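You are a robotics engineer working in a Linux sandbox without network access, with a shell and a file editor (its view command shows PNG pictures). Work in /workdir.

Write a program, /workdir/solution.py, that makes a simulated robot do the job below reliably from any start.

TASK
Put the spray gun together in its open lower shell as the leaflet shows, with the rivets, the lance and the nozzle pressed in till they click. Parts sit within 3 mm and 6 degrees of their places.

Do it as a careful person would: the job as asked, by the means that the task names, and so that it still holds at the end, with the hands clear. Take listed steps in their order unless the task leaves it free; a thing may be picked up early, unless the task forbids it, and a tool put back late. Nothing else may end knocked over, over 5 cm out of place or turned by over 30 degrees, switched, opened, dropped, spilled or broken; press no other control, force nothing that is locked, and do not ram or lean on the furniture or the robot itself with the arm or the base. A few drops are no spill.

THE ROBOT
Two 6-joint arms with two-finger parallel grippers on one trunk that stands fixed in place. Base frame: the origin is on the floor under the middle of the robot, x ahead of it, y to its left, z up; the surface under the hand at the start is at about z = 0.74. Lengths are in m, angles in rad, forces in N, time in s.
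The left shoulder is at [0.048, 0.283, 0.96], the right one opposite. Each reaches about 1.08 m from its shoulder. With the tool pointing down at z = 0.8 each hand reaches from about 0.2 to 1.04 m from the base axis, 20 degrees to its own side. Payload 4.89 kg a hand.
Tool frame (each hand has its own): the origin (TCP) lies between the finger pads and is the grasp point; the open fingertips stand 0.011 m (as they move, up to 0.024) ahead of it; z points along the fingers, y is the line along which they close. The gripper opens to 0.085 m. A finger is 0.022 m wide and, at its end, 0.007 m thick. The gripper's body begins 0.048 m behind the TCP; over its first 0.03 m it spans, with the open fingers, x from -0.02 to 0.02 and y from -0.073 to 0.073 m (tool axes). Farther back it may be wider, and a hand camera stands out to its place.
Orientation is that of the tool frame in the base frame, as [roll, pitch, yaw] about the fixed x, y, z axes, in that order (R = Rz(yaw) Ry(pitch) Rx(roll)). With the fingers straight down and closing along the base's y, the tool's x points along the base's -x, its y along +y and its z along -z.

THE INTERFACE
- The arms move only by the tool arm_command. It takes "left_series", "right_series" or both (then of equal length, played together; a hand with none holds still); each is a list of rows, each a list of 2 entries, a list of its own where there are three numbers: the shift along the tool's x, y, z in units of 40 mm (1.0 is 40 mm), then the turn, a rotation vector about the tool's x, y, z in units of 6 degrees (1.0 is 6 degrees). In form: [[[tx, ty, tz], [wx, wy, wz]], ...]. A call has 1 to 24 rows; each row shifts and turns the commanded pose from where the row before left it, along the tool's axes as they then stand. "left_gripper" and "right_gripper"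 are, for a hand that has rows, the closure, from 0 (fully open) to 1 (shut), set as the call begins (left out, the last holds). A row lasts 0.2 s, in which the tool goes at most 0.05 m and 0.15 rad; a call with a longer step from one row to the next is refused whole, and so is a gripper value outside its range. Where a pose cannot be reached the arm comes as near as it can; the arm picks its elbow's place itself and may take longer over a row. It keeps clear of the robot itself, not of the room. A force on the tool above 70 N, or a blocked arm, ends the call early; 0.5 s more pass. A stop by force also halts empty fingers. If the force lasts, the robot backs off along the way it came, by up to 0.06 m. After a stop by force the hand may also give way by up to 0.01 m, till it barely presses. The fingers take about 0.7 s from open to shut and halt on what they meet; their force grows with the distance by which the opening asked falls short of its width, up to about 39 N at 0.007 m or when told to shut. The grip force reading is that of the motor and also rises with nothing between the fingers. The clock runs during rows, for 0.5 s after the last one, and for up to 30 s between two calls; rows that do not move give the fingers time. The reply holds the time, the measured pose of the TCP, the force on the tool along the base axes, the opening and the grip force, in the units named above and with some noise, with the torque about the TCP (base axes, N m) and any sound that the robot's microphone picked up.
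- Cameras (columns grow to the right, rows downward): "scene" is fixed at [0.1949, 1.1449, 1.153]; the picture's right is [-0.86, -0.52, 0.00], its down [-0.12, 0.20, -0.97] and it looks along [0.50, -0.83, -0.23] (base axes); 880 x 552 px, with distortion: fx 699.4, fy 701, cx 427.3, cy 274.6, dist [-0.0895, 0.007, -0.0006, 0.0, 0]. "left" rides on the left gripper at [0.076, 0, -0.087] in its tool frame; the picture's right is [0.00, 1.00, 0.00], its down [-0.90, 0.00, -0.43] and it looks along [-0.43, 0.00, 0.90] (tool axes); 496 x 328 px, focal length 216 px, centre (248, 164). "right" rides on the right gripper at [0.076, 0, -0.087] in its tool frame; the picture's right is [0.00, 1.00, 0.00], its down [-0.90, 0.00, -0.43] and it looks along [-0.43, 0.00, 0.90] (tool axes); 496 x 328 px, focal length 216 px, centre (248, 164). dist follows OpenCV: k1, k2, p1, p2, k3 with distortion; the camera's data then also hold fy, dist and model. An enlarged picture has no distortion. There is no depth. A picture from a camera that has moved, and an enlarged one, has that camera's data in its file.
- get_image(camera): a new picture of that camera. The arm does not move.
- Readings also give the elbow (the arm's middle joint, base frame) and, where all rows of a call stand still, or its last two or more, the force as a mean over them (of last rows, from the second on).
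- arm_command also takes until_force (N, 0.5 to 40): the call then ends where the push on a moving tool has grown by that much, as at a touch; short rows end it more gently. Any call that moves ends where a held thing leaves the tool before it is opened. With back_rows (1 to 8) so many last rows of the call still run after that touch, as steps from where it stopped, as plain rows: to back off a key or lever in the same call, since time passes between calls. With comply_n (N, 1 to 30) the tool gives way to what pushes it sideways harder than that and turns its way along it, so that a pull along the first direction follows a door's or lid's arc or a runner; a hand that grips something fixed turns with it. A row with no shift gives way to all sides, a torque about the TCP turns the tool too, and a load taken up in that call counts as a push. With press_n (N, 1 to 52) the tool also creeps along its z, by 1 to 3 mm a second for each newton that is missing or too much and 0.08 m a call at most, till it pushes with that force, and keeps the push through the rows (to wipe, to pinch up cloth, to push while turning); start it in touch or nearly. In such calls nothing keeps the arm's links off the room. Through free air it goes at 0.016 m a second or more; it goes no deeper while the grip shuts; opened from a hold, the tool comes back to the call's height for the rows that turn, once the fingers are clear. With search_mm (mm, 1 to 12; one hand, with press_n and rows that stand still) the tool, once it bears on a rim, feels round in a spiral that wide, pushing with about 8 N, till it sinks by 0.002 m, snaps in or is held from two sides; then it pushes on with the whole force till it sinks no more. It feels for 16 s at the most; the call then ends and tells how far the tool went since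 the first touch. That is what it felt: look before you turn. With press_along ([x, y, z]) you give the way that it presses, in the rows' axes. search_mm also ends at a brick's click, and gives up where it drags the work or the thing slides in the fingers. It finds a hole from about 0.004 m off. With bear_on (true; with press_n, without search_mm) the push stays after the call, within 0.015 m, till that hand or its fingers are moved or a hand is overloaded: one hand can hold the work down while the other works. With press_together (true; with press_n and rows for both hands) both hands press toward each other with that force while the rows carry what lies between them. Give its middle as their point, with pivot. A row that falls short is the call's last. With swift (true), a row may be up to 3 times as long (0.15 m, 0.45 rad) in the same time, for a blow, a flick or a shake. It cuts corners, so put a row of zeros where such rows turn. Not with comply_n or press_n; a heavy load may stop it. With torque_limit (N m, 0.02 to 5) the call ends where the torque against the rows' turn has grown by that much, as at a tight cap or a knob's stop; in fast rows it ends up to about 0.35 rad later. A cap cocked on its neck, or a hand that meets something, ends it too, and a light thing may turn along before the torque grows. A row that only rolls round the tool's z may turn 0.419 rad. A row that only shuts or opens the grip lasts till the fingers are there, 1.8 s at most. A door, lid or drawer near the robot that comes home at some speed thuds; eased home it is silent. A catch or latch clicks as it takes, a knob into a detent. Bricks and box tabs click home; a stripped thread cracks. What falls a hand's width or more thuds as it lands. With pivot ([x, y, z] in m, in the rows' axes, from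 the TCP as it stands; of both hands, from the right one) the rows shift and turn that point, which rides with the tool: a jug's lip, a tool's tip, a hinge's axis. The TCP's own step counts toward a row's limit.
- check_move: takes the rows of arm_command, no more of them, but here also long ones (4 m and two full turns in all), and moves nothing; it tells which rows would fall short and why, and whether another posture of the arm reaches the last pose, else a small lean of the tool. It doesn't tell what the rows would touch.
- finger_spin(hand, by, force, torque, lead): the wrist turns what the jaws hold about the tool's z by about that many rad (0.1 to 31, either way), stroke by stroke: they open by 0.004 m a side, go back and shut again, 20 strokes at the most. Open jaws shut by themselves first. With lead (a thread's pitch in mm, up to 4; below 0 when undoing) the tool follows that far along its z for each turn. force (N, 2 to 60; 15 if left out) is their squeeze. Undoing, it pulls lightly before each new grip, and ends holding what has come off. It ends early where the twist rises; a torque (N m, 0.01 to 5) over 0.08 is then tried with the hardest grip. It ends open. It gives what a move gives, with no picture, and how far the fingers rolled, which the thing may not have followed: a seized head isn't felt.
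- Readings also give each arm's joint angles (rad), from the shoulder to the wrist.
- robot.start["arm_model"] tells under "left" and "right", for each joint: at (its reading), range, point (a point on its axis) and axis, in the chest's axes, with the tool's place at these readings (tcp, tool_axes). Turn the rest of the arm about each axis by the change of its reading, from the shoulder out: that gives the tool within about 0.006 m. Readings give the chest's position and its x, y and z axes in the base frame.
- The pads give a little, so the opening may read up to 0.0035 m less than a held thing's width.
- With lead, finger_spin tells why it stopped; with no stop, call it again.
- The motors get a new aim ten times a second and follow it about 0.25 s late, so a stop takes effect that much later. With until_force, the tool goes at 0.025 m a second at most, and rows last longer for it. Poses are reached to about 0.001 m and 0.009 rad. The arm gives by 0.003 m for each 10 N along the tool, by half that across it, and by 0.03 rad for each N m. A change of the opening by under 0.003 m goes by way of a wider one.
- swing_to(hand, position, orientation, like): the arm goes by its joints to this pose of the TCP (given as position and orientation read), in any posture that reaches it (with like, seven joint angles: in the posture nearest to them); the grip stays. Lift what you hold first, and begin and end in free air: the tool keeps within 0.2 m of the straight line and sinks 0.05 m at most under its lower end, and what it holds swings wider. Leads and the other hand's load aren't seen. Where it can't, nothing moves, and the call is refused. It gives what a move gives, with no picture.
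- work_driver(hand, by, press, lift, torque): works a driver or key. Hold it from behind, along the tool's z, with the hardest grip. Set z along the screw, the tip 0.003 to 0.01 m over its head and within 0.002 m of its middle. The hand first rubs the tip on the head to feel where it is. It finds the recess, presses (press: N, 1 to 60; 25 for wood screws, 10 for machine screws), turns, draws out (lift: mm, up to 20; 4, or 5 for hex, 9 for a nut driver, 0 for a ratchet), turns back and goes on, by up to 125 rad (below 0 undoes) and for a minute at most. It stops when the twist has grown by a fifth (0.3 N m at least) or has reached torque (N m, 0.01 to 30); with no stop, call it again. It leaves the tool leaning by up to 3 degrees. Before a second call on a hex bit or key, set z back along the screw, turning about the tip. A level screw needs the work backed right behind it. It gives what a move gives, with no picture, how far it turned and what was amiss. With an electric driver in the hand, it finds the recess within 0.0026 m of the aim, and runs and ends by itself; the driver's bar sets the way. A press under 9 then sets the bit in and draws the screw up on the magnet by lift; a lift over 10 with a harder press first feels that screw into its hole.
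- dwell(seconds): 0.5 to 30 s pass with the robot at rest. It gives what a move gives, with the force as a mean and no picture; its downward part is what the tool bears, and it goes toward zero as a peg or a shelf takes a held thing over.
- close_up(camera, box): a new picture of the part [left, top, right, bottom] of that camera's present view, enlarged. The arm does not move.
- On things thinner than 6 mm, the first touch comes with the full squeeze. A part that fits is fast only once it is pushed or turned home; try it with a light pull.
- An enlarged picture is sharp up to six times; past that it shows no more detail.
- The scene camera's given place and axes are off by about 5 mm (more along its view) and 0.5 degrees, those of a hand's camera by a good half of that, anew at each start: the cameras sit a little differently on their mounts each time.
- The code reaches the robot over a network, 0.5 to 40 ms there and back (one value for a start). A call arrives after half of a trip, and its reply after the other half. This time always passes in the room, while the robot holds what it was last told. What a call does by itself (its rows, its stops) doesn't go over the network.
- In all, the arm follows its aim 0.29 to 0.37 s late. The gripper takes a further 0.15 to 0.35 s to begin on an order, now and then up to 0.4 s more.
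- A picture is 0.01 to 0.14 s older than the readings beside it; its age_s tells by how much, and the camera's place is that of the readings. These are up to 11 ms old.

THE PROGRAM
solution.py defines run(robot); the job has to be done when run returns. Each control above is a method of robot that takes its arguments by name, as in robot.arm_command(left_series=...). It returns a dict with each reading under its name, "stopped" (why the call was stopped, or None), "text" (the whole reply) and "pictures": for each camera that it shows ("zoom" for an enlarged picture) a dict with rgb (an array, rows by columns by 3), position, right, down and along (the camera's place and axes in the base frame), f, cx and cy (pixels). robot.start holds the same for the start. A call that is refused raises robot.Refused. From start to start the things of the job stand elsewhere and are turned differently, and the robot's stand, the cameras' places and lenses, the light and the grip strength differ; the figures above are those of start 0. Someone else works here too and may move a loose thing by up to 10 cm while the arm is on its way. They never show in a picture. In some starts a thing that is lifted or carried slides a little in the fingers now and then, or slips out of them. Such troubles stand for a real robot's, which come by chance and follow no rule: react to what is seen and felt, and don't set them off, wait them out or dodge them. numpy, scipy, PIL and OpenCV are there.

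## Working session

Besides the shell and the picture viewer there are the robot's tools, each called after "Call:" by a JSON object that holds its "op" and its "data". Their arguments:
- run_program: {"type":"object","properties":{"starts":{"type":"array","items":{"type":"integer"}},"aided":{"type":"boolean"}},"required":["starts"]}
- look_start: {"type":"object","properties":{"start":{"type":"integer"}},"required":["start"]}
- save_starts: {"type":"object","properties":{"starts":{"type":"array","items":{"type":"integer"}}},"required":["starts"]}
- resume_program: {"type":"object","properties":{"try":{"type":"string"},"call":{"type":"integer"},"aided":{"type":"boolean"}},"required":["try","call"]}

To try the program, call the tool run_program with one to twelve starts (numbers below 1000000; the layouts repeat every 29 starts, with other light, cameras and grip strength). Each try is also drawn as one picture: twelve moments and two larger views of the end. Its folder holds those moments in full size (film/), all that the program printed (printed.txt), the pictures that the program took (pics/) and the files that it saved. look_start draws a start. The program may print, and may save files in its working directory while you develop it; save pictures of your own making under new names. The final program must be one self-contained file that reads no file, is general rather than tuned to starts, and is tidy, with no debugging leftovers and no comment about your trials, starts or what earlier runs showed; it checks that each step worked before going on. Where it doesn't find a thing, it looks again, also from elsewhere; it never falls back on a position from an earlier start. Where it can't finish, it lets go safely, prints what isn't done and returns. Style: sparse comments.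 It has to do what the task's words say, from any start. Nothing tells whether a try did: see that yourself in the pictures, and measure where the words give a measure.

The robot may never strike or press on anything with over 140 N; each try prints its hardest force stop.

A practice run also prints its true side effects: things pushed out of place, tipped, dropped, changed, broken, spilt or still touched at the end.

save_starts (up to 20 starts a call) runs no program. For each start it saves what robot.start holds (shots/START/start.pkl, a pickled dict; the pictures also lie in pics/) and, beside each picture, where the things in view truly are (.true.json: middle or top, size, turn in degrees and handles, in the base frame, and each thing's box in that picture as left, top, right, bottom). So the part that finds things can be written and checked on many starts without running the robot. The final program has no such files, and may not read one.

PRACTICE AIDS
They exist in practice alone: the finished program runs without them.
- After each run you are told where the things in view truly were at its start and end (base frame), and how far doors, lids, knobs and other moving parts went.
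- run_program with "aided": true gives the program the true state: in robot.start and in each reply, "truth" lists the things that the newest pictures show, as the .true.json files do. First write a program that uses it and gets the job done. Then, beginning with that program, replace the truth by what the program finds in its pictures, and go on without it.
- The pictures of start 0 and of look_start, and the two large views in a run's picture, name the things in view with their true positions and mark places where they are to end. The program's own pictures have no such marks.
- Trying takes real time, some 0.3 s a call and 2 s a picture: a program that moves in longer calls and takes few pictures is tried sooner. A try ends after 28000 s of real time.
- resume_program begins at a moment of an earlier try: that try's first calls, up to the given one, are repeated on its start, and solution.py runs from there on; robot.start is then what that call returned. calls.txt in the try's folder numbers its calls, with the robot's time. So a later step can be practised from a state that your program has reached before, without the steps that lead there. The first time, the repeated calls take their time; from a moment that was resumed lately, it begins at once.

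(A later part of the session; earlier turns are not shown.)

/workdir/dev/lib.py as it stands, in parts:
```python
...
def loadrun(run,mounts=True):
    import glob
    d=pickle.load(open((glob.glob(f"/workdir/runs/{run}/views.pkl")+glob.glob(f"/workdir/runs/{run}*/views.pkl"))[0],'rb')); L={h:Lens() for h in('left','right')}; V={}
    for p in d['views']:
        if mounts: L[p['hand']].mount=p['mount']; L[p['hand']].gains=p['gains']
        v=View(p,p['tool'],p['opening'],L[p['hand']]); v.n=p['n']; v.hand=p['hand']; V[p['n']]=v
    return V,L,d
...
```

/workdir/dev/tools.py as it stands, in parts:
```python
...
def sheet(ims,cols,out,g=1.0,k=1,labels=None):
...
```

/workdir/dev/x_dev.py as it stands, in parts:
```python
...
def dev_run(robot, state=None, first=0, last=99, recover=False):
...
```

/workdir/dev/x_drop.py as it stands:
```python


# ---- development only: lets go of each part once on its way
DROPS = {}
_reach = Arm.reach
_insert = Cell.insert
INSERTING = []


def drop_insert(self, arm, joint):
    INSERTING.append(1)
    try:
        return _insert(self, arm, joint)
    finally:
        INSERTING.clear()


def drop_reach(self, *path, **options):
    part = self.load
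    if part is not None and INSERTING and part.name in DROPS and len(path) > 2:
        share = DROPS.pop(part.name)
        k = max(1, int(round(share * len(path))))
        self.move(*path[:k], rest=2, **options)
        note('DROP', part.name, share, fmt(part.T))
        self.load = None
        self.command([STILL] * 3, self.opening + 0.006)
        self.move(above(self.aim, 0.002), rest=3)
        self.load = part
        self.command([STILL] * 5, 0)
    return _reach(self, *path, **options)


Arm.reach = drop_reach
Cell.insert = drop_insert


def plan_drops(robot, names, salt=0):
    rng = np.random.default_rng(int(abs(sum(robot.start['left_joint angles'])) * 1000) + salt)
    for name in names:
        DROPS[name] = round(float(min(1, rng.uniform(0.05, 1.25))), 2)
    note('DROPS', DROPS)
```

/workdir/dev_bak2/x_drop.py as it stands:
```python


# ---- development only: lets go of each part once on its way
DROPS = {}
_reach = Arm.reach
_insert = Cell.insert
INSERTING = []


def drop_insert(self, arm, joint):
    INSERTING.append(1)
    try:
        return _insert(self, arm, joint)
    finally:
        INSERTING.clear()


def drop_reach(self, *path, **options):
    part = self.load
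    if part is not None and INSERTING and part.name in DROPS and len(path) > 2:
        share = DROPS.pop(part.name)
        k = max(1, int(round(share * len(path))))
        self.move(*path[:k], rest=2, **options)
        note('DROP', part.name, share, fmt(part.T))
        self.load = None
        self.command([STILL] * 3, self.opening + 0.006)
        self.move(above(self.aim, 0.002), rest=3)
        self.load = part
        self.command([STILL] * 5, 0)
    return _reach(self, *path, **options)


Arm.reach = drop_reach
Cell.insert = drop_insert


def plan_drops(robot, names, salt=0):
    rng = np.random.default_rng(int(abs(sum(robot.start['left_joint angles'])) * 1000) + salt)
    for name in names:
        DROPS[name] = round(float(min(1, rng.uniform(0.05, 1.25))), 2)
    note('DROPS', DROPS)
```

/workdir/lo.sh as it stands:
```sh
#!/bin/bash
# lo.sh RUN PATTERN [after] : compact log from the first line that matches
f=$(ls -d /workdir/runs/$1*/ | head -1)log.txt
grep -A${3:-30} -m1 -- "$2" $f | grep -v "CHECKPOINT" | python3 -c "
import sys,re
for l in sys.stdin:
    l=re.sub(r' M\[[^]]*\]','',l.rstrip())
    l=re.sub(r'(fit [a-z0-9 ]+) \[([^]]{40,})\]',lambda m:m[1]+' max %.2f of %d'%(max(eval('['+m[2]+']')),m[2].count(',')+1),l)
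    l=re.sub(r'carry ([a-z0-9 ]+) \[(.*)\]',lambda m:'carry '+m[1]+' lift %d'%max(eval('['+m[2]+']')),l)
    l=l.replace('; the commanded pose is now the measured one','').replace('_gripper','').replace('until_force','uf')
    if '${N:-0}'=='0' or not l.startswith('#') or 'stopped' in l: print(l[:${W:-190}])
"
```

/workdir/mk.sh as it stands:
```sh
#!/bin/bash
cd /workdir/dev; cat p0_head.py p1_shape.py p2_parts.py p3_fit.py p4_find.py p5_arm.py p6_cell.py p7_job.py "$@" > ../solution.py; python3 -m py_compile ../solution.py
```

Call:
{"op": "resume_program", "data": {"try": "030_start15", "call": 116, "aided": true}}

```text
start 15: the program ran to its end; ended at 229 s after 30 calls; force stops 0; side effects: none; picture: runs/036_start15/film.png
truly, at the start (base frame, m): lower gun shell middle [0.873, 0.019, 0.754], turned -100.0 degrees; gun valve pipe middle [0.76, 0.304, 0.751], turned 118.0 degrees; gun trigger middle [0.673, 0.248, 0.75], turned -90.0 degrees; trigger lock middle [0.746, 0.337, 0.75], turned -112.0 degrees; top gun shell middle [0.747, -0.242, 0.748], turned -98.0 degrees; push rivet middle [0.93, -0.137, 0.76], turned 180.0 degrees; push rivet middle [0.93, -0.173, 0.76], turned 180.0 degrees; push rivet middle [0.93, -0.209, 0.76], turned 180.0 degrees; push rivet middle [0.93, -0.245, 0.76], turned 180.0 degrees; push rivet middle [0.93, -0.281, 0.76], turned 180.0 degrees; short lance middle [0.648, 0.01, 0.751], turned 33.0 degrees; lance nozzle middle [0.93, -0.338, 0.773], turned -167.0 degrees; black lead middle [0.693, -0.436, 0.743]; black plug middle [0.78, -0.415, 0.746], turned -90.0 degrees; black plug middle [0.78, -0.457, 0.746], turned -90.0 degrees; red lead middle [0.697, -0.53, 0.743]
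truly, at the end (base frame, m): lower gun shell middle [0.854, 0.031, 0.754], turned -90.0 degrees; gun valve pipe middle [0.831, 0.043, 0.756], turned 158.0 degrees; gun trigger middle [0.673, 0.248, 0.75], turned -90.0 degrees; trigger lock middle [0.791, -0.026, 0.755], turned -89.0 degrees; top gun shell middle [0.747, -0.242, 0.748], turned -98.0 degrees; push rivet middle [0.93, -0.137, 0.76], turned 180.0 degrees; push rivet middle [0.93, -0.173, 0.76], turned 180.0 degrees; push rivet middle [0.93, -0.209, 0.76], turned 180.0 degrees; push rivet middle [0.93, -0.245, 0.76], turned 180.0 degrees; push rivet middle [0.93, -0.281, 0.76], turned 180.0 degrees; short lance middle [0.648, 0.01, 0.751], turned 33.0 degrees; lance nozzle middle [0.93, -0.338, 0.773], turned -167.0 degrees; black lead middle [0.693, -0.436, 0.743]; black plug middle [0.78, -0.415, 0.746], turned -90.0 degrees; red lead middle [0.697, -0.53, 0.743]; black plug middle [0.78, -0.457, 0.746], turned -90.0 degrees
resumed; trying again
done 211.0 138
```

Call:
{"op": "resume_program", "data": {"try": "030_start16", "call": 121, "aided": true}}

```text
start 16: the program ran to its end; ended at 238 s after 30 calls; force stops 0; side effects: none; picture: runs/037_start16/film.png
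truly, at the start (base frame, m): lower gun shell middle [0.861, 0.042, 0.754], turned -82.0 degrees; gun valve pipe middle [0.719, 0.332, 0.751], turned 113.0 degrees; gun trigger middle [0.739, 0.281, 0.75], turned -49.0 degrees; trigger lock middle [0.829, 0.415, 0.75], turned -91.0 degrees; top gun shell middle [0.755, -0.253, 0.748], turned -91.0 degrees; push rivet middle [0.93, -0.137, 0.76], turned 180.0 degrees; push rivet middle [0.93, -0.173, 0.76], turned 180.0 degrees; push rivet middle [0.93, -0.209, 0.76], turned 180.0 degrees; push rivet middle [0.93, -0.245, 0.76], turned 180.0 degrees; push rivet middle [0.93, -0.281, 0.76], turned 180.0 degrees; short lance middle [0.699, 0.049, 0.751], turned 30.0 degrees; lance nozzle middle [0.93, -0.338, 0.773], turned -167.0 degrees; black lead middle [0.693, -0.436, 0.743]; black plug middle [0.78, -0.415, 0.746], turned -90.0 degrees; black plug middle [0.78, -0.457, 0.746], turned -90.0 degrees; red lead middle [0.697, -0.53, 0.743]
truly, at the end (base frame, m): lower gun shell middle [0.86, 0.042, 0.754], turned -83.0 degrees; gun valve pipe middle [0.836, 0.052, 0.756], turned 165.0 degrees; gun trigger middle [0.739, 0.281, 0.75], turned -49.0 degrees; trigger lock middle [0.805, -0.021, 0.755], turned -83.0 degrees; top gun shell middle [0.755, -0.253, 0.748], turned -91.0 degrees; push rivet middle [0.93, -0.137, 0.76], turned 180.0 degrees; push rivet middle [0.93, -0.173, 0.76], turned 180.0 degrees; push rivet middle [0.93, -0.209, 0.76], turned 180.0 degrees; push rivet middle [0.93, -0.245, 0.76], turned 180.0 degrees; push rivet middle [0.93, -0.281, 0.76], turned 180.0 degrees; short lance middle [0.699, 0.049, 0.751], turned 30.0 degrees; lance nozzle middle [0.93, -0.338, 0.773], turned -167.0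 degrees; black lead middle [0.693, -0.436, 0.743]; black plug middle [0.78, -0.415, 0.746], turned -90.0 degrees; red lead middle [0.697, -0.53, 0.743]; black plug middle [0.78, -0.457, 0.746], turned -90.0 degrees
resumed; trying again
done 220.1 143
```

Call:
{"op": "resume_program", "data": {"try": "030_start17", "call": 97, "aided": true}}

```text
start 17: the program ran to its end; ended at 220 s after 41 calls; force stops 0; side effects: none; picture: runs/038_start17/film.png
truly, at the start (base frame, m): lower gun shell middle [0.836, 0.014, 0.754], turned -82.0 degrees; gun valve pipe middle [0.765, 0.346, 0.751], turned 90.0 degrees; gun trigger middle [0.681, 0.166, 0.75], turned -87.0 degrees; trigger lock middle [0.724, 0.355, 0.75], turned -124.0 degrees; top gun shell middle [0.742, -0.263, 0.748], turned -99.0 degrees; push rivet middle [0.93, -0.137, 0.76], turned 180.0 degrees; push rivet middle [0.93, -0.173, 0.76], turned 180.0 degrees; push rivet middle [0.93, -0.209, 0.76], turned 180.0 degrees; push rivet middle [0.93, -0.245, 0.76], turned 180.0 degrees; push rivet middle [0.93, -0.281, 0.76], turned 180.0 degrees; short lance middle [0.666, -0.001, 0.751], turned 32.0 degrees; lance nozzle middle [0.93, -0.338, 0.773], turned -167.0 degrees; black lead middle [0.693, -0.436, 0.743]; black plug middle [0.78, -0.415, 0.746], turned -90.0 degrees; black plug middle [0.78, -0.457, 0.746], turned -90.0 degrees; red lead middle [0.697, -0.53, 0.743]
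truly, at the end (base frame, m): lower gun shell middle [0.837, 0.014, 0.754], turned -83.0 degrees; gun valve pipe middle [0.812, 0.025, 0.756], turned 165.0 degrees; gun trigger middle [0.681, 0.166, 0.75], turned -87.0 degrees; trigger lock middle [0.781, -0.049, 0.755], turned -83.0 degrees; top gun shell middle [0.742, -0.263, 0.748], turned -99.0 degrees; push rivet middle [0.93, -0.137, 0.76], turned 180.0 degrees; push rivet middle [0.93, -0.173, 0.76], turned 180.0 degrees; push rivet middle [0.93, -0.209, 0.76], turned 180.0 degrees; push rivet middle [0.93, -0.245, 0.76], turned 180.0 degrees; push rivet middle [0.93, -0.281, 0.76], turned 180.0 degrees; short lance middle [0.666, -0.001, 0.751], turned 32.0 degrees; lance nozzle middle [0.93, -0.338, 0.773], turned -167.0 degrees; black lead middle [0.693, -0.436, 0.743]; black plug middle [0.78, -0.415, 0.746], turned -90.0 degrees; red lead middle [0.697, -0.53, 0.743]; black plug middle [0.78, -0.457, 0.746], turned -90.0 degrees
resumed; trying again
done 202.2 130
```

```bash
cd /workdir && for r in 036 037 038; do echo == $r; N=1 ./lo.sh $r MISHAP 120 | grep -v AFTER | cut -c1-150 | head -16; done
```

```text
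== 036
   MISHAP resumed
   fit trigger lock max 0.82 of 22 [791.65 -41.47 764.61 yaw -93.82 tilt 26.27 11.47] [1.8, 2.28, -10.78, 11.92, -27.53, -0.76]
   choose trigger lock [0.83 0.75 0.56 0.83 0.75 0.56]
   fit trigger lock [0.95, 0.95] [791.65 -41.35 764.61 yaw -93.84 tilt 26.27 11.47] [-0.11, 0.01, 0.05, -0.01, -0.01, -0.02]
   off [0.48, -1.0, 0.75, -0.19, 0.18, 0.21]
   carry trigger lock lift 22
   sight trigger lock [0.9  0.84] in hand [0.81, -0.04, -0.4, 0.04, 0.02, -0.02] host [0.73, -0.09, 0.0, -0.0, -0.0, 0.32]
   in trigger lock 1.2 [0.58, 0.17, 1.19, -0.09, -0.31, 0.1]
   seated trigger lock [0.91 0.77] [0.87, 0.0, 0.0, 0.0, 0.0, 0.91]
   INGUN shell 0,0,14 0 | pipe -12,-23,16 -112 | trigger -217,-181,10 0 | lock 57,-63,15 0 | shell 273,-107,8 -8 | rivet 168,76,20 -90 | rivet 204,76,
== 037
   MISHAP resumed
   fit trigger lock max 0.86 of 22 [827.43 57.66 744.29 yaw -88.61 tilt -27.44 -4.71] [-6.89, -0.55, -27.69, -3.83, 28.68, -3.41]
   choose trigger lock [7. 7. 0. 7. 7. 0.]
   fit trigger lock [0.95, 0.95] [827.67 57.45 744.29 yaw -89.65 tilt -27.44 -4.71] [0.19, 0.23, 0.13, 0.5, 0.09, -0.91]
   off [-0.43, 0.83, 0.47, -0.01, -0.11, 0.18]
   carry trigger lock lift 24
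   sight trigger lock [0.87 0.77] in hand [-0.04, 0.01, 0.04, -0.03, 1.59, 0.01] host [0.31, 0.04, 0.0, -0.0, -0.0, -0.06]
#138 t214.0 l n12 {'uf': 6} p[803.3, -7.6, 785.4] F[-0.1, -0.5, 1.6] w9.2 g45 stopped in row 11 (left hand): |
   in trigger lock 2.1 [0.56, -0.48, 2.14, -0.15, -0.19, -0.34]
   seated trigger lock [0.79 0.71] [1.13, 0.1, 0.0, 0.0, 0.0, -0.22]
   INGUN shell 0,0,14 0 | pipe -13,-23,16 -112 | trigger -252,-91,10 33 | lock 56,-62,15 0 | shell 280,-140,8 -8 | rivet 186,48,20 -96 | rivet 222,43,
== 038
   MISHAP resumed
   fit trigger lock max 0.80 of 22 [782.65 -65.14 764.60 yaw -89.75 tilt 37.70 15.06] [0.99, 0.71, -10.66, 16.98, -41.76, 0.89]
   aside trigger lock left [703.96 55.21 739.95 yaw -75.00 tilt 0.00 0.00] [785.12 -31.50 779.82 yaw 173.92 tilt 7.17 -37.70] [713.70 73.66 770.51 yaw
   fit trigger lock [0.89, 0.89] [783.08 -65.70 764.60 yaw -89.22 tilt 37.70 15.06] [0.43, 0.28, -0.5, 0.34, 0.14, 0.37]
   off [0.64, -0.15, 0.76, -0.16, 0.07, 0.12]
   carry trigger lock lift 28
#110 t168.8 l n4 {'uf': 3} p[714.7, 74.3, 770.4] F[-0.4, -0.2, 0.1] w44.4 g28 stopped in row 4 (left hand): |
   fit trigger lock [0.87, 0.87] [704.57 55.79 739.95 yaw -75.01 tilt -0.00 0.00] [-0.4, 0.73, 0.0, 0.0, 0.0, -0.01]
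   choose trigger lock [0. 0. 0. 0. 0. 0.]
   fit trigger lock [0.93, 0.93] [704.61 56.49 739.95 yaw -74.92 tilt -0.00 0.00] [-0.67, 0.22, 0.0, -0.0, 0.0, 0.09]
   off [0.46, 0.95, 0.35, -0.09, -0.17, 0.09]
   carry trigger lock lift 24
   sight trigger lock [0.95 0.74] in hand [0.47, -0.19, -0.69, 0.18, 0.14, -0.19] host [0.28, 0.27, -0.0, 0.0, 0.0, -0.14]
   in trigger lock 0.7 [0.6, -0.04, 0.74, -0.19, -0.39, 0.12]
   seated trigger lock [0.91 0.85] [0.59, -0.03, 0.0, -0.0, -0.01, 0.36]
   INGUN shell 0,0,14 0 | pipe -14,-23,16 -112 | trigger -170,-136,10 -4 | lock 56,-63,15 0 | shell 263,-128,8 -15 | rivet 161,74,20 -96 | rivet 197,7
```

```bash
cd /workdir && cat > dev/e13.py <<'EOF'


def run(robot):
    kind = int(abs(sum(robot.start['right_joint angles'])) * 1000) % 2
    plan_drops(robot, (['trigger', 'top shell', 'rivet 2'] if kind else ['rivet 1', 'rivet 3', 'rivet 4', 'rivet 5']) + ['lance', 'nozzle'])
    dev_run(robot)
EOF
./mk.sh x_dev.py x_drop.py e13.py
```

```text
(no output)
```

Call:
{"op": "run_program", "data": {"starts": [20,21,22,23,24,25], "aided": true}}

```text
start 20: the program ran to its end; ended at 892 s after 552 calls; force stops 0; side effects: none; picture: runs/039_start20/film.png
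truly, at the start (base frame, m): lower gun shell middle [0.823, 0.012, 0.754], turned -82.0 degrees; gun valve pipe middle [0.781, 0.297, 0.751], turned 97.0 degrees; gun trigger middle [0.758, 0.307, 0.75], turned -110.0 degrees; trigger lock middle [0.723, 0.391, 0.75], turned -125.0 degrees; top gun shell middle [0.763, -0.264, 0.748], turned -78.0 degrees; push rivet middle [0.93, -0.137, 0.76], turned 180.0 degrees; push rivet middle [0.93, -0.173, 0.76], turned 180.0 degrees; push rivet middle [0.93, -0.209, 0.76], turned 180.0 degrees; push rivet middle [0.93, -0.245, 0.76], turned 180.0 degrees; push rivet middle [0.93, -0.281, 0.76], turned 180.0 degrees; short lance middle [0.664, 0.026, 0.751], turned 24.0 degrees; lance nozzle middle [0.93, -0.338, 0.773], turned -167.0 degrees; black lead middle [0.693, -0.436, 0.743]; black plug middle [0.78, -0.415, 0.746], turned -90.0 degrees; black plug middle [0.78, -0.457, 0.746], turned -90.0 degrees; red lead middle [0.697, -0.53, 0.743]
truly, at the end (base frame, m): lower gun shell middle [0.75, 0.048, 0.754], turned 90.0 degrees; gun valve pipe middle [0.773, 0.033, 0.756], turned -34.0 degrees; gun trigger middle [0.751, 0.058, 0.754], turned 91.0 degrees; trigger lock middle [0.813, 0.104, 0.755], turned 91.0 degrees; top gun shell middle [0.75, 0.048, 0.764], turned 90.0 degrees; push rivet middle [0.757, 0.104, 0.762], turned 179.0 degrees; push rivet middle [0.67, 0.068, 0.762], turned 161.0 degrees; push rivet middle [0.824, 0.009, 0.762], turned 179.0 degrees; push rivet middle [0.672, -0.043, 0.762], turned 179.0 degrees; push rivet middle [0.702, -0.022, 0.762], turned 178.0 degrees; short lance middle [0.688, -0.17, 0.756], turned -21.0 degrees; lance nozzle middle [0.688, -0.267, 0.756], turned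 -159.0 degrees; black lead middle [0.693, -0.436, 0.743]; black plug middle [0.78, -0.415, 0.746], turned -90.0 degrees; red lead middle [0.697, -0.53, 0.743]; black plug middle [0.78, -0.457, 0.746], turned -90.0 degrees
the valve pipe slipped; trying again
the trigger slipped; trying again
the top shell slipped; trying again
the rivet 2 slipped; trying again
the lance slipped; trying again
the nozzle slipped; trying again
done 875.1 544

start 21: the program ran to its end; ended at 954 s after 601 calls; force stops 0; side effects: none; picture: runs/039_start21/film.png
truly, at the start (base frame, m): lower gun shell middle [0.831, 0.02, 0.754], turned -78.0 degrees; gun valve pipe middle [0.844, 0.351, 0.751], turned 106.0 degrees; gun trigger middle [0.707, 0.181, 0.75], turned -88.0 degrees; trigger lock middle [0.656, 0.258, 0.75], turned -62.0 degrees; top gun shell middle [0.786, -0.274, 0.748], turned -94.0 degrees; push rivet middle [0.93, -0.137, 0.76], turned 180.0 degrees; push rivet middle [0.93, -0.173, 0.76], turned 180.0 degrees; push rivet middle [0.93, -0.209, 0.76], turned 180.0 degrees; push rivet middle [0.93, -0.245, 0.76], turned 180.0 degrees; push rivet middle [0.93, -0.281, 0.76], turned 180.0 degrees; short lance middle [0.677, 0.014, 0.751], turned 11.0 degrees; lance nozzle middle [0.93, -0.338, 0.773], turned -167.0 degrees; black lead middle [0.693, -0.436, 0.743]
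truly, at the end (base frame, m): lower gun shell middle [0.751, 0.048, 0.754], turned 89.0 degrees; gun valve pipe middle [0.773, 0.034, 0.756], turned -35.0 degrees; gun trigger middle [0.752, 0.058, 0.754], turned 90.0 degrees; trigger lock middle [0.815, 0.103, 0.755], turned 90.0 degrees; top gun shell middle [0.751, 0.048, 0.764], turned 89.0 degrees; push rivet middle [0.759, 0.104, 0.762], turned -180.0 degrees; push rivet middle [0.671, 0.07, 0.762], turned 178.0 degrees; push rivet middle [0.825, 0.009, 0.762], turned -180.0 degrees; push rivet middle [0.672, -0.041, 0.762], turned 158.0 degrees; push rivet middle [0.702, -0.021, 0.762], turned 177.0 degrees; short lance middle [0.686, -0.169, 0.756], turned -21.0 degrees; lance nozzle middle [0.685, -0.264, 0.755], turned 179.0 degrees; black lead middle [0.693, -0.436, 0.743]; black plug middle [0.78, -0.415, 0.746], turned -90.0 degrees; red lead middle [0.697, -0.53, 0.743]; black plug middle [0.78, -0.457, 0.746], turned -90.0 degrees
the trigger slipped; trying again
the top shell slipped; trying again
the rivet 2 slipped; trying again
the rivet 2 is not where it was; trying again
the rivet 2 is not where it was; trying again
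the rivet 2 is not where it was; trying again
the rivet 2 is not where it was; trying again
the lance slipped; trying again
the nozzle slipped; trying again
done 933.3 591

start 22: the program ran to its end; ended at 950 s after 599 calls; force stops 0; side effects: none; picture: runs/039_start22/film.png
truly, at the start (base frame, m): lower gun shell middle [0.84, 0.01, 0.754], turned -89.0 degrees; gun valve pipe middle [0.758, 0.269, 0.751], turned 105.0 degrees; gun trigger middle [0.677, 0.224, 0.75], turned -53.0 degrees; trigger lock middle [0.79, 0.349, 0.75], turned -70.0 degrees; top gun shell middle [0.742, -0.248, 0.748], turned -78.0 degrees; push rivet middle [0.93, -0.137, 0.76], turned 180.0 degrees; push rivet middle [0.93, -0.173, 0.76], turned 180.0 degrees; push rivet middle [0.93, -0.209, 0.76], turned 180.0 degrees; push rivet middle [0.93, -0.245, 0.76], turned 180.0 degrees; push rivet middle [0.93, -0.281, 0.76], turned 180.0 degrees; short lance middle [0.671, -0.017, 0.751], turned -13.0 degrees; lance nozzle middle [0.93, -0.338, 0.773], turned -167.0 degrees; black lead middle [0.693, -0.436, 0.743]; black plug middle [0.78, -0.415, 0.746], turned -90.0 degrees; red lead middle [0.697, -0.53, 0.743]; black plug middle [0.78, -0.457, 0.746], turned -90.0 degrees
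truly, at the end (base frame, m): lower gun shell middle [0.747, 0.045, 0.754], turned 89.0 degrees; gun valve pipe middle [0.769, 0.03, 0.756], turned -35.0 degrees; gun trigger middle [0.749, 0.054, 0.754], turned 89.0 degrees; trigger lock middle [0.811, 0.099, 0.755], turned 89.0 degrees; top gun shell middle [0.747, 0.045, 0.764], turned 89.0 degrees; push rivet middle [0.755, 0.101, 0.762], turned 176.0 degrees; push rivet middle [0.668, 0.067, 0.762], turned 73.0 degrees; push rivet middle [0.82, 0.005, 0.762], turned 179.0 degrees; push rivet middle [0.667, -0.044, 0.762], turned 178.0 degrees; push rivet middle [0.698, -0.024, 0.762], turned 178.0 degrees; short lance middle [0.68, -0.172, 0.756], turned -152.0 degrees; lance nozzle middle [0.678, -0.268, 0.756], turned 178.0 degrees; black lead middle [0.693, -0.436, 0.743]; black plug middle [0.78, -0.415, 0.746], turned -90.0 degrees; red lead middle [0.697, -0.53, 0.743]; black plug middle [0.78, -0.457, 0.746], turned -90.0 degrees
the trigger was not gripped; trying again
the trigger slipped; trying again
the top shell slipped; trying again
the rivet 2 slipped; trying again
the lance slipped; trying again
the nozzle slipped; trying again
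done 931.0 590

start 23: the program ran to its end; ended at 887 s after 584 calls; force stops 0; side effects: none; picture: runs/039_start23/film.png
truly, at the start (base frame, m): lower gun shell middle [0.844, 0.035, 0.754], turned -77.0 degrees; gun valve pipe middle [0.854, 0.325, 0.751], turned 119.0 degrees; gun trigger middle [0.699, 0.279, 0.75], turned -124.0 degrees; trigger lock middle [0.663, 0.406, 0.75], turned -102.0 degrees; top gun shell middle [0.729, -0.256, 0.748], turned -86.0 degrees; push rivet middle [0.93, -0.137, 0.76], turned 180.0 degrees; push rivet middle [0.93, -0.173, 0.76], turned 180.0 degrees; push rivet middle [0.93, -0.209, 0.76], turned 180.0 degrees; push rivet middle [0.93, -0.245, 0.76], turned 180.0 degrees; push rivet middle [0.93, -0.281, 0.76], turned 180.0 degrees; short lance middle [0.655, 0.089, 0.751], turned 30.0 degrees; lance nozzle middle [0.93, -0.338, 0.773], turned -167.0 degrees; black lead middle [0.693, -0.436, 0.743]; black plug middle [0.78, -0.415, 0.746], turned -90.0 degrees; black plug middle [0.78, -0.457, 0.746], turned -90.0 degrees; red lead middle [0.697, -0.53, 0.743]
truly, at the end (base frame, m): lower gun shell middle [0.749, 0.047, 0.754], turned 89.0 degrees; gun valve pipe middle [0.772, 0.033, 0.756], turned -35.0 degrees; gun trigger middle [0.751, 0.056, 0.754], turned 89.0 degrees; trigger lock middle [0.814, 0.102, 0.755], turned 92.0 degrees; top gun shell middle [0.749, 0.047, 0.764], turned 90.0 degrees; push rivet middle [0.757, 0.103, 0.762], turned 180.0 degrees; push rivet middle [0.67, 0.068, 0.762], turned -176.0 degrees; push rivet middle [0.823, 0.008, 0.762], turned -180.0 degrees; push rivet middle [0.671, -0.043, 0.762], turned 179.0 degrees; push rivet middle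 [0.701, -0.022, 0.762], turned 179.0 degrees; short lance middle [0.685, -0.17, 0.756], turned -167.0 degrees; lance nozzle middle [0.684, -0.266, 0.756], turned 2.0 degrees; black lead middle [0.693, -0.436, 0.743]; black plug middle [0.78, -0.415, 0.746], turned -90.0 degrees; red lead middle [0.697, -0.53, 0.743]; black plug middle [0.78, -0.457, 0.746], turned -90.0 degrees
the trigger slipped; trying again
the top shell slipped; trying again
the rivet 2 slipped; trying again
the lance slipped; trying again
the nozzle slipped; trying again
done 869.0 575

start 24: the program ran to its end; ended at 896 s after 581 calls; force stops 0; side effects: none; picture: runs/039_start24/film.png
truly, at the start (base frame, m): lower gun shell middle [0.808, 0.009, 0.754], turned -92.0 degrees; gun valve pipe middle [0.795, 0.314, 0.751], turned 130.0 degrees; gun trigger middle [0.748, 0.309, 0.75], turned -70.0 degrees; trigger lock middle [0.784, 0.411, 0.75], turned -119.0 degrees; top gun shell middle [0.764, -0.27, 0.748], turned -91.0 degrees; push rivet middle [0.93, -0.137, 0.76], turned 180.0 degrees; push rivet middle [0.93, -0.173, 0.76], turned 180.0 degrees; push rivet middle [0.93, -0.209, 0.76], turned 180.0 degrees; push rivet middle [0.93, -0.245, 0.76], turned 180.0 degrees; push rivet middle [0.93, -0.281, 0.76], turned 180.0 degrees; short lance middle [0.634, 0.003, 0.751], turned 5.0 degrees; lance nozzle middle [0.93, -0.338, 0.773], turned -167.0 degrees; black lead middle [0.693, -0.436, 0.743]; black plug middle [0.78, -0.415, 0.746], turned -90.0 degrees; black plug middle [0.78, -0.457, 0.746], turned -90.0 degrees; red lead middle [0.697, -0.53, 0.743]
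truly, at the end (base frame, m): lower gun shell middle [0.751, 0.049, 0.754], turned 90.0 degrees; gun valve pipe middle [0.774, 0.034, 0.756], turned -34.0 degrees; gun trigger middle [0.753, 0.059, 0.754], turned 91.0 degrees; trigger lock middle [0.814, 0.104, 0.755], turned 90.0 degrees; top gun shell middle [0.751, 0.049, 0.764], turned 90.0 degrees; push rivet middle [0.758, 0.105, 0.762], turned 177.0 degrees; push rivet middle [0.672, 0.069, 0.762], turned -180.0 degrees; push rivet middle [0.826, 0.01, 0.762], turned 179.0 degrees; push rivet middle [0.674, -0.042, 0.762], turned 179.0 degrees; push rivet middle [0.704, -0.021, 0.762], turned 178.0 degrees; short lance middle [0.689, -0.169, 0.756], turned -143.0 degrees; lance nozzle middle [0.689, -0.266, 0.756], turned 2.0 degrees; black lead middle [0.693, -0.436, 0.743]; black plug middle [0.78, -0.415, 0.746], turned -90.0 degrees; red lead middle [0.697, -0.53, 0.743]; black plug middle [0.78, -0.457, 0.746], turned -90.0 degrees
the trigger slipped; trying again
the top shell slipped; trying again
the rivet 2 slipped; trying again
the lance slipped; trying again
the nozzle slipped; trying again
done 879.5 573

start 25: the program ran to its end; ended at 665 s after 387 calls; force stops 0; side effects: none; picture: runs/039_start25/film.png
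truly, at the start (base frame, m): lower gun shell middle [0.876, 0.041, 0.754], turned -96.0 degrees; gun valve pipe middle [0.833, 0.34, 0.751], turned 100.0 degrees; gun trigger middle [0.763, 0.315, 0.75], turned -77.0 degrees; trigger lock middle [0.647, 0.298, 0.75], turned -135.0 degrees; top gun shell middle [0.769, -0.276, 0.748], turned -88.0 degrees; push rivet middle [0.93, -0.137, 0.76], turned 180.0 degrees; push rivet middle [0.93, -0.173, 0.76], turned 180.0 degrees; push rivet middle [0.93, -0.209, 0.76], turned 180.0 degrees; push rivet middle [0.93, -0.245, 0.76], turned 180.0 degrees; push rivet middle [0.93, -0.281, 0.76], turned 180.0 degrees; short lance middle [0.722, 0.084, 0.751], turned 11.0 degrees; lance nozzle middle [0.93, -0.338, 0.773], turned -167.0 degrees; black lead middle [0.693, -0.436, 0.743]; black plug middle [0.78, -0.415, 0.746], turned -90.0 degrees; black plug middle [0.78, -0.457, 0.746], turned -90.0 degrees; red lead middle [0.697, -0.53, 0.743]
truly, at the end (base frame, m): lower gun shell middle [0.747, 0.05, 0.754], turned 91.0 degrees; gun valve pipe middle [0.77, 0.036, 0.756], turned -22.0 degrees; gun trigger middle [0.748, 0.061, 0.754], turned 93.0 degrees; trigger lock middle [0.81, 0.106, 0.755], turned 91.0 degrees; top gun shell middle [0.747, 0.05, 0.764], turned 90.0 degrees; push rivet middle [0.754, 0.106, 0.762], turned 177.0 degrees; push rivet middle [0.742, 0.029, 0.745], turned -140.0 degrees; push rivet middle [0.93, -0.209, 0.76], turned 180.0 degrees; push rivet middle [0.93, -0.245, 0.76], turned 180.0 degrees; push rivet middle [0.93, -0.281, 0.76], turned 180.0 degrees; short lance middle [0.62, -0.189, 0.751], turned 15.0 degrees; lance nozzle middle [0.93, -0.338, 0.773], turned -167.0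 degrees; black lead middle [0.693, -0.436, 0.743]; black plug middle [0.78, -0.415, 0.746], turned -90.0 degrees; red lead middle [0.697, -0.53, 0.743]; black plug middle [0.78, -0.457, 0.746], turned -90.0 degrees
the trigger slipped; trying again
the top shell slipped; trying again
the rivet 2 slipped; trying again
trouble 7 pressing in rivet 2 Trouble('the rivet 2 was not found')
```

```bash
cd /workdir; for f in runs/039*/log.txt; do echo $f; grep -E "DROP|MISHAP|TROUBLE|aside" $f | cut -c1-110 | uniq -c | sed 's/^ *1 *//' | head -24; done
```

```text
runs/039_start20/log.txt
DROPS {'trigger': 0.47, 'top shell': 0.36, 'rivet 2': 0.99, 'lance': 0.76, 'nozzle': 0.91}
MISHAP the valve pipe slipped
DROP trigger 0.47 [838.00 161.87 776.45 yaw -97.31 tilt 0.11 -0.10]
MISHAP the trigger slipped
DROP top shell 0.36 [784.80 -162.43 791.33 yaw -79.50 tilt 0.11 -0.09]
MISHAP the top shell slipped
aside lance right [660.12 -190.43 751.86 yaw -75.00 tilt 0.00 0.00] [665.10 24.98 768.71 yaw 98.89 tilt 0.0
DROP rivet 2 0.99 [667.84 71.62 803.43 yaw 90.09 tilt -57.30 -0.02]
MISHAP the rivet 2 slipped
DROP lance 0.76 [705.80 -193.36 784.80 yaw 130.41 tilt 0.34 -0.21]
MISHAP the lance slipped
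DROP nozzle 0.91 [706.57 -288.12 782.22 yaw 104.16 tilt 0.40 -0.21]
MISHAP the nozzle slipped
runs/039_start21/log.txt
DROPS {'trigger': 0.53, 'top shell': 0.06, 'rivet 2': 0.42, 'lance': 0.3, 'nozzle': 0.09}
DROP trigger 0.53 [821.06 101.52 768.28 yaw -83.11 tilt 0.19 0.10]
MISHAP the trigger slipped
DROP top shell 0.06 [787.83 -259.08 781.49 yaw -93.31 tilt 0.23 -0.07]
MISHAP the top shell slipped
aside lance right [620.00 -190.45 751.46 yaw -90.00 tilt 0.00 0.00] [677.16 13.92 768.31 yaw 85.98 tilt 0.0
DROP rivet 2 0.42 [820.07 -71.13 790.92 yaw -89.91 tilt -57.30 0.09]
MISHAP the rivet 2 slipped
      4    MISHAP the rivet 2 is not where it was
DROP lance 0.3 [663.60 -183.97 782.49 yaw -142.61 tilt 0.34 0.02]
MISHAP the lance slipped
DROP nozzle 0.09 [897.61 -332.50 782.99 yaw -109.78 tilt 0.29 0.09]
MISHAP the nozzle slipped
runs/039_start22/log.txt
DROPS {'trigger': 0.2, 'top shell': 0.71, 'rivet 2': 0.62, 'lance': 0.76, 'nozzle': 0.48}
MISHAP the trigger was not gripped
DROP trigger 0.2 [796.27 217.54 769.86 yaw -37.50 tilt 0.03 0.01]
MISHAP the trigger slipped
DROP top shell 0.71 [813.31 -57.54 795.25 yaw -86.50 tilt 0.09 0.02]
MISHAP the top shell slipped
aside lance right [699.57 -160.12 752.18 yaw -165.00 tilt 0.00 0.00] [671.31 -17.26 769.03 yaw -117.59 tilt
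DROP rivet 2 0.62 [753.55 -11.46 809.24 yaw 152.52 tilt -57.30 -0.09]
MISHAP the rivet 2 slipped
DROP lance 0.76 [689.91 -190.37 785.23 yaw 109.61 tilt 0.11 0.32]
MISHAP the lance slipped
DROP nozzle 0.48 [795.76 -314.56 775.38 yaw -176.99 tilt 0.11 -0.03]
MISHAP the nozzle slipped
runs/039_start23/log.txt
DROPS {'trigger': 0.63, 'top shell': 0.91, 'rivet 2': 1.0, 'lance': 0.22, 'nozzle': 0.68}
DROP trigger 0.63 [842.67 117.88 768.81 yaw -94.62 tilt 0.18 0.15]
MISHAP the trigger slipped
DROP top shell 0.91 [841.31 25.56 789.82 yaw -79.18 tilt 0.06 0.13]
MISHAP the top shell slipped
aside lance right [660.12 -190.43 751.74 yaw -75.00 tilt 0.00 0.00] [655.37 89.16 768.59 yaw 104.87 tilt -0
DROP rivet 2 1.0 [668.60 68.74 800.51 yaw -89.84 tilt -57.29 0.43]
MISHAP the rivet 2 slipped
DROP lance 0.22 [687.45 -179.95 784.08 yaw -120.78 tilt -0.29 0.32]
MISHAP the lance slipped
DROP nozzle 0.68 [747.00 -298.71 772.81 yaw 143.18 tilt 0.00 -0.09]
MISHAP the nozzle slipped
runs/039_start24/log.txt
DROPS {'trigger': 1.0, 'top shell': 0.08, 'rivet 2': 0.68, 'lance': 0.46, 'nozzle': 0.99}
DROP trigger 1.0 [855.14 4.09 772.84 yaw -92.39 tilt 0.20 0.04]
MISHAP the trigger slipped
DROP top shell 0.08 [768.55 -242.10 781.15 yaw -91.71 tilt -0.18 -0.16]
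MISHAP the top shell slipped
aside lance right [620.00 -190.45 751.66 yaw -90.00 tilt 0.00 0.00] [634.31 2.90 768.51 yaw 80.26 tilt 0.00
DROP rivet 2 0.68 [743.73 -1.32 811.23 yaw 105.72 tilt -57.30 -0.20]
MISHAP the rivet 2 slipped
DROP lance 0.46 [683.47 -189.54 784.15 yaw -175.73 tilt 0.23 -0.02]
MISHAP the lance slipped
DROP nozzle 0.99 [691.20 -285.55 756.38 yaw 90.53 tilt 0.23 -0.03]
MISHAP the nozzle slipped
runs/039_start25/log.txt
DROPS {'trigger': 1.0, 'top shell': 0.07, 'rivet 2': 0.81, 'lance': 1.0, 'nozzle': 0.23}
DROP trigger 1.0 [916.80 54.55 771.42 yaw -80.53 tilt 0.07 -0.16]
MISHAP the trigger slipped
DROP top shell 0.07 [778.13 -248.43 780.92 yaw -86.76 tilt 0.21 -0.01]
MISHAP the top shell slipped
aside lance right [620.00 -190.45 751.59 yaw -90.00 tilt 0.00 0.00] [722.86 83.19 768.44 yaw 85.78 tilt 0.0
DROP rivet 2 0.81 [711.53 29.69 811.34 yaw -176.25 tilt -57.29 0.02]
MISHAP the rivet 2 slipped
TROUBLE pressing in rivet 2 the rivet 2 was not found
```

```bash
cd /workdir && python3 /tmp/st.py 039 | cut -c1-330; N=1 W=150 ./lo.sh 039_start21 "rivet 2 slipped" 110 | head -36; echo; W=150 ./lo.sh 039_start25 "rivet 2 slipped" 24
```

```text
039_start20 Fmax 8.7 | MISHAP the valve pipe slipped ; MISHAP the trigger slipped ; MISHAP the top shell slipped ; aside lance right [660.12 -190.43 751.86 yaw -75.00 tilt 0.0 ; MISHAP the rivet 2 slipped ; MISHAP the lance slipped ; MISHAP the nozzle slipped
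     rivets 5 off: []
039_start21 Fmax 10.7 | MISHAP the trigger slipped ; MISHAP the top shell slipped ; aside lance right [620.00 -190.45 751.46 yaw -90.00 tilt 0.0 ; MISHAP the rivet 2 slipped ; MISHAP the rivet 2 is not where it was ; MISHAP the rivet 2 is not where it was ; MISHAP the rivet 2 is not where it was ; MISHAP the rivet 2 is not where
     rivets 5 off: []
039_start22 Fmax 14.0 | MISHAP the trigger was not gripped ; MISHAP the trigger slipped ; MISHAP the top shell slipped ; aside lance right [699.57 -160.12 752.18 yaw -165.00 tilt 0. ; MISHAP the rivet 2 slipped ; MISHAP the lance slipped ; MISHAP the nozzle slipped
     rivets 5 off: ['nozzle -314,64,16 89']
039_start23 Fmax 9.2 | stuck trigger lock 21.0 ; stuck trigger lock 21.2 ; stuck trigger lock 21.6 ; stuck trigger lock 21.8 ; MISHAP the trigger slipped ; MISHAP the top shell slipped ; aside lance right [660.12 -190.43 751.74 yaw -75.00 tilt 0.0 ; MISHAP the rivet 2 slipped ; MISHAP the lance slipped ; MISHAP the nozzle slippe
     rivets 5 off: ['lock 56,-64,15 2', 'lance -218,60,16 103', 'nozzle -314,60,16 -87']
039_start24 Fmax 11.5 | stuck trigger lock 20.4 ; MISHAP the trigger slipped ; MISHAP the top shell slipped ; aside lance right [620.00 -190.45 751.66 yaw -90.00 tilt 0.0 ; MISHAP the rivet 2 slipped ; MISHAP the lance slipped ; sight nozzle [0.31, 0.78] ; SLID nozzle [2.5, -0.03, 1.49, 0.03, 2.82, -0.09] ; SLID nozzle [0.09, 0.
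     rivets 5 off: []
039_start25 Fmax 6.0 | MISHAP the trigger slipped ; MISHAP the top shell slipped ; aside lance right [620.00 -190.45 751.59 yaw -90.00 tilt 0.0 ; MISHAP the rivet 2 slipped ; TROUBLE pressing in rivet 2 the rivet 2 was not found
     rivets 5 off: ['pipe -14,-23,16 -113', 'trigger 11,-1,14 2', 'rivet -21,5,5 129', 'rivet -262,-178,20 89', 'rivet -298,-178,20 89', 'rivet -334,-177,20 89', 'lance -237,131,11 -76', 'nozzle -391,-176,33 102']
   MISHAP the rivet 2 slipped
   fit rivet 2 max 0.59 of 8 [819.57 -70.45 766.03 yaw -89.86 tilt -57.30 0.09] [26.8, -0.92, 0.7, -0.05, 0.0, -0.0]
   choose rivet 2 [0.   0.   0.   0.   0.   0.12 1.33]
   fit rivet 2 [0.22, 0.2] [820.32 -70.16 766.03 yaw -89.94 tilt -57.30 0.09] [-0.0, -0.3, -0.75, 0.08, -0.0, 0.0]
   MISHAP the rivet 2 is not where it was
   fit rivet 2 [0.59, 0.62, 0.47, 0.22] [819.79 -70.39 766.03 yaw -89.80 tilt -57.30 0.09] [-0.0, -0.06, -0.22, -0.07, 0.0, -0.0]
   choose rivet 2 [0.   0.   0.   0.   0.   0.1  1.33]
   fit rivet 2 [0.26, 0.24] [819.89 -70.59 766.03 yaw -89.78 tilt -57.30 0.09] [0.0, 0.19, -0.1, -0.02, 0.0, -0.0]
   MISHAP the rivet 2 is not where it was
   fit rivet 2 [0.48, 0.44, 0.41, -0.03] [820.15 -71.00 766.03 yaw -90.02 tilt -57.30 0.09] [0.0, 0.6, -0.36, 0.22, -0.0, 0.0]
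   choose rivet 2 [0.   0.   0.   0.   0.   0.01 1.33]
   fit rivet 2 [0.28, 0.25] [819.42 -71.59 766.03 yaw -90.04 tilt -57.30 0.09] [0.0, 0.59, 0.73, 0.03, -0.0, 0.0]
   MISHAP the rivet 2 is not where it was
   fit rivet 2 [0.49, 0.42, 0.44, -0.03] [820.24 -71.07 766.03 yaw -90.13 tilt -57.30 0.09] [0.0, 0.08, -0.1, 0.12, -0.0, 0.0]
   choose rivet 2 [0.   0.   0.   0.   0.   0.   1.33]
   fit rivet 2 [0.29, 0.25] [819.86 -70.48 766.03 yaw -90.08 tilt -57.30 0.09] [-0.0, -0.59, 0.38, -0.05, 0.0, -0.0]
   MISHAP the rivet 2 is not where it was
   fit rivet 2 [0.48, 0.48, 0.45, 0.29] [820.11 -70.87 766.03 yaw -90.13 tilt -57.30 0.09] [-0.0, -0.21, 0.13, 0.0, -0.0, -0.0]
   choose rivet 2 [0.   0.   0.   0.   0.   0.01 1.33]
   fit rivet 2 [0.35, 0.33] [819.98 -70.53 766.03 yaw -90.12 tilt -57.30 0.09] [-0.0, -0.34, 0.13, -0.01, 0.0, 0.0]
   off [0.62, 0.4, 0.67, 0.12, 0.0, 0.1]
   carry rivet 2 lift 29
   sight rivet 2 [0.82 0.79] in hand [-0.03, 0.05, -0.67, -0.02, 1.05, 0.0] host [0.25, -0.13, 0.0, 0.0, -0.0, 0.0]
   in rivet 2 -0.8 [0.82, -0.61, 0.42, -0.02, -0.14, 0.24]
   seated rivet 2 [0.85 0.89] [0.0, 0.23, 1.11, -0.01, 0.0, 0.0]
#330 t502.9 r n11 {'uf': 12} p[668.9, 70.1, 802.2] F[0.7, -0.1, 1.5] w0.0 g17 heard: snap| stopped in row 11 (right hand): |
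   pressed 0.3 1
   choose rivet 3 [0. 0. 0. 0. 0. 0. 0.]
   fit rivet 3 [0.9, 0.9] [930.22 -209.08 770.02 yaw -67.73 tilt -57.30 0.00] [0.0, 0.06, -0.41, 0.01, 0.0, 0.0]
   off [0.68, -0.78, -0.43, 0.09, 0.0, -0.02]
   carry rivet 3 lift 30
   sight rivet 3 [0.55 0.77] in hand [0.22, -0.11, 0.06, 0.32, 0.28, -0.0] host [-0.72, 0.5, 0.0, 0.0, 0.0, 0.07]
   in rivet 3 -0.5 [0.46, 0.54, -0.75, 0.02, -0.22, -0.31]
   seated rivet 3 [0.89 0.87] [-0.0, -0.22, 0.05, 0.0, -0.0, -0.0]
#354 t544.8 r n11 {'uf': 12} p[825.6, 13.0, 802.2] F[0.2, -0.1, 0.7] w0.0 g17 heard: snap| stopped in row 11 (right hand): |
   pressed 0.3 1

   MISHAP the rivet 2 slipped
#289 t437.0 r n4 {} p[708.5, 29.8, 875.4] F[-0.5, 0.6, -0.4] w0.0 g24
#290 t438.8 r n6 {'right': 0.0} p[759.1, -30.9, 899.1] F[0.8, -0.6, -0.1] w85.3 g0
#292 t440.9 r n7 {'right': 0.0} p[758.8, 88.1, 899.6] F[0.9, -0.3, -0.4] w85.3 g0
   fit rivet 2 max 0.19 of 12 [712.12 30.09 798.16 yaw -176.25 tilt -57.29 0.02] [14.37, -0.51, -0.48, 0.01, -0.0, -0.0]
#294 t443.2 r n6 {'right': 0.0} p[753.1, 29.3, 875.8] F[-0.3, -0.2, 0.1] w85.3 g0
   fit rivet 2 max 0.25 of 9 [729.78 11.56 746.06 yaw 144.19 tilt 57.30 -0.00] False
#296 t447.3 r n6 {'right': 0.0} p[678.2, 29.0, 874.8] F[0.4, 0.1, -0.9] w85.3 g0
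   fit rivet 2 max 0.22 of 9 [655.43 -44.82 746.39 yaw 69.42 tilt -8.27 -0.00] False
#298 t451.9 r n8 {'right': 0.0} p[829.5, 28.7, 874.6] F[0.4, -0.3, 0.3] w85.3 g0
   fit rivet 2 max 0.38 of 9 [753.93 29.12 766.16 yaw -9.18 tilt -57.30 -0.00] False
#300 t456.6 r n7 {'right': 0.0} p[753.9, -81.4, 875.1] F[0.2, 0.5, 0.2] w85.3 g0
   fit rivet 2 max 0.29 of 9 [682.65 -89.31 773.33 yaw 93.18 tilt -8.27 -0.00] False
#302 t461.6 r n9 {'right': 0.0} p[753.7, 139.3, 874.2] F[0.3, -0.6, 0.2] w85.3 g0
   fit rivet 2 max 0.22 of 9 [713.90 72.53 746.39 yaw -10.32 tilt -8.27 -0.00] False
#304 t466.6 r n10 {'right': 0.0} p[678.5, -81.5, 873.7] F[-0.4, 0.9, -0.1] w85.3 g0
   fit rivet 2 max 0.30 of 9 [616.89 -96.41 769.07 yaw -85.52 tilt -8.27 0.00] False
#306 t471.3 r n9 {'right': 0.0} p[679.0, 139.4, 873.6] F[-0.1, 0.7, 1.2] w85.3 g0
   fit rivet 2 max 0.30 of 9 [665.73 136.03 746.39 yaw -107.75 tilt -8.27 0.00] False
#308 t476.1 r n10 {'right': 0.0} p[828.9, -81.3, 874.0] F[0.3, 0.1, 0.2] w85.3 g0
   fit rivet 2 max 0.06 of 9 [782.73 -14.94 746.39 yaw 49.17 tilt -8.27 -0.00] False
#310 t480.8 r n9 {'right': 0.0} p[791.7, 138.6, 880.5] F[1.3, -0.1, 0.1] w85.3 g0
   fit rivet 2 max 0.32 of 9 [766.37 107.06 778.39 yaw 87.20 tilt -8.27 -0.00] False
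#312 t485.4 r n9 {'right': 0.0} p[604.1, 27.5, 874.4] F[0.1, -0.1, -0.6] w85.3 g0
```

```bash
cd /workdir && python3 - <<'EOF'
exec(open('/workdir/dev/lib.py').read())
V,L,d=loadrun('039_start25'); W,L2,d2=loadrun('039_start21')
log=open('runs/039_start21/log.txt').read().split('\n')
i=[k for k,l in enumerate(log) if 'rivet 2 slipped' in l][0]
n=int(log[i+1].split()[-1]); ns=[k for k in sorted(W) if k>n][:3]; print(ns)
tl.sheet([V[k].rgb for k in (291,293,295)]+[W[k].rgb for k in ns],3,'s1.png',0.7,1.0,[291,293,295]+ns)
EOF
```

```text
[282, 284, 286]
```

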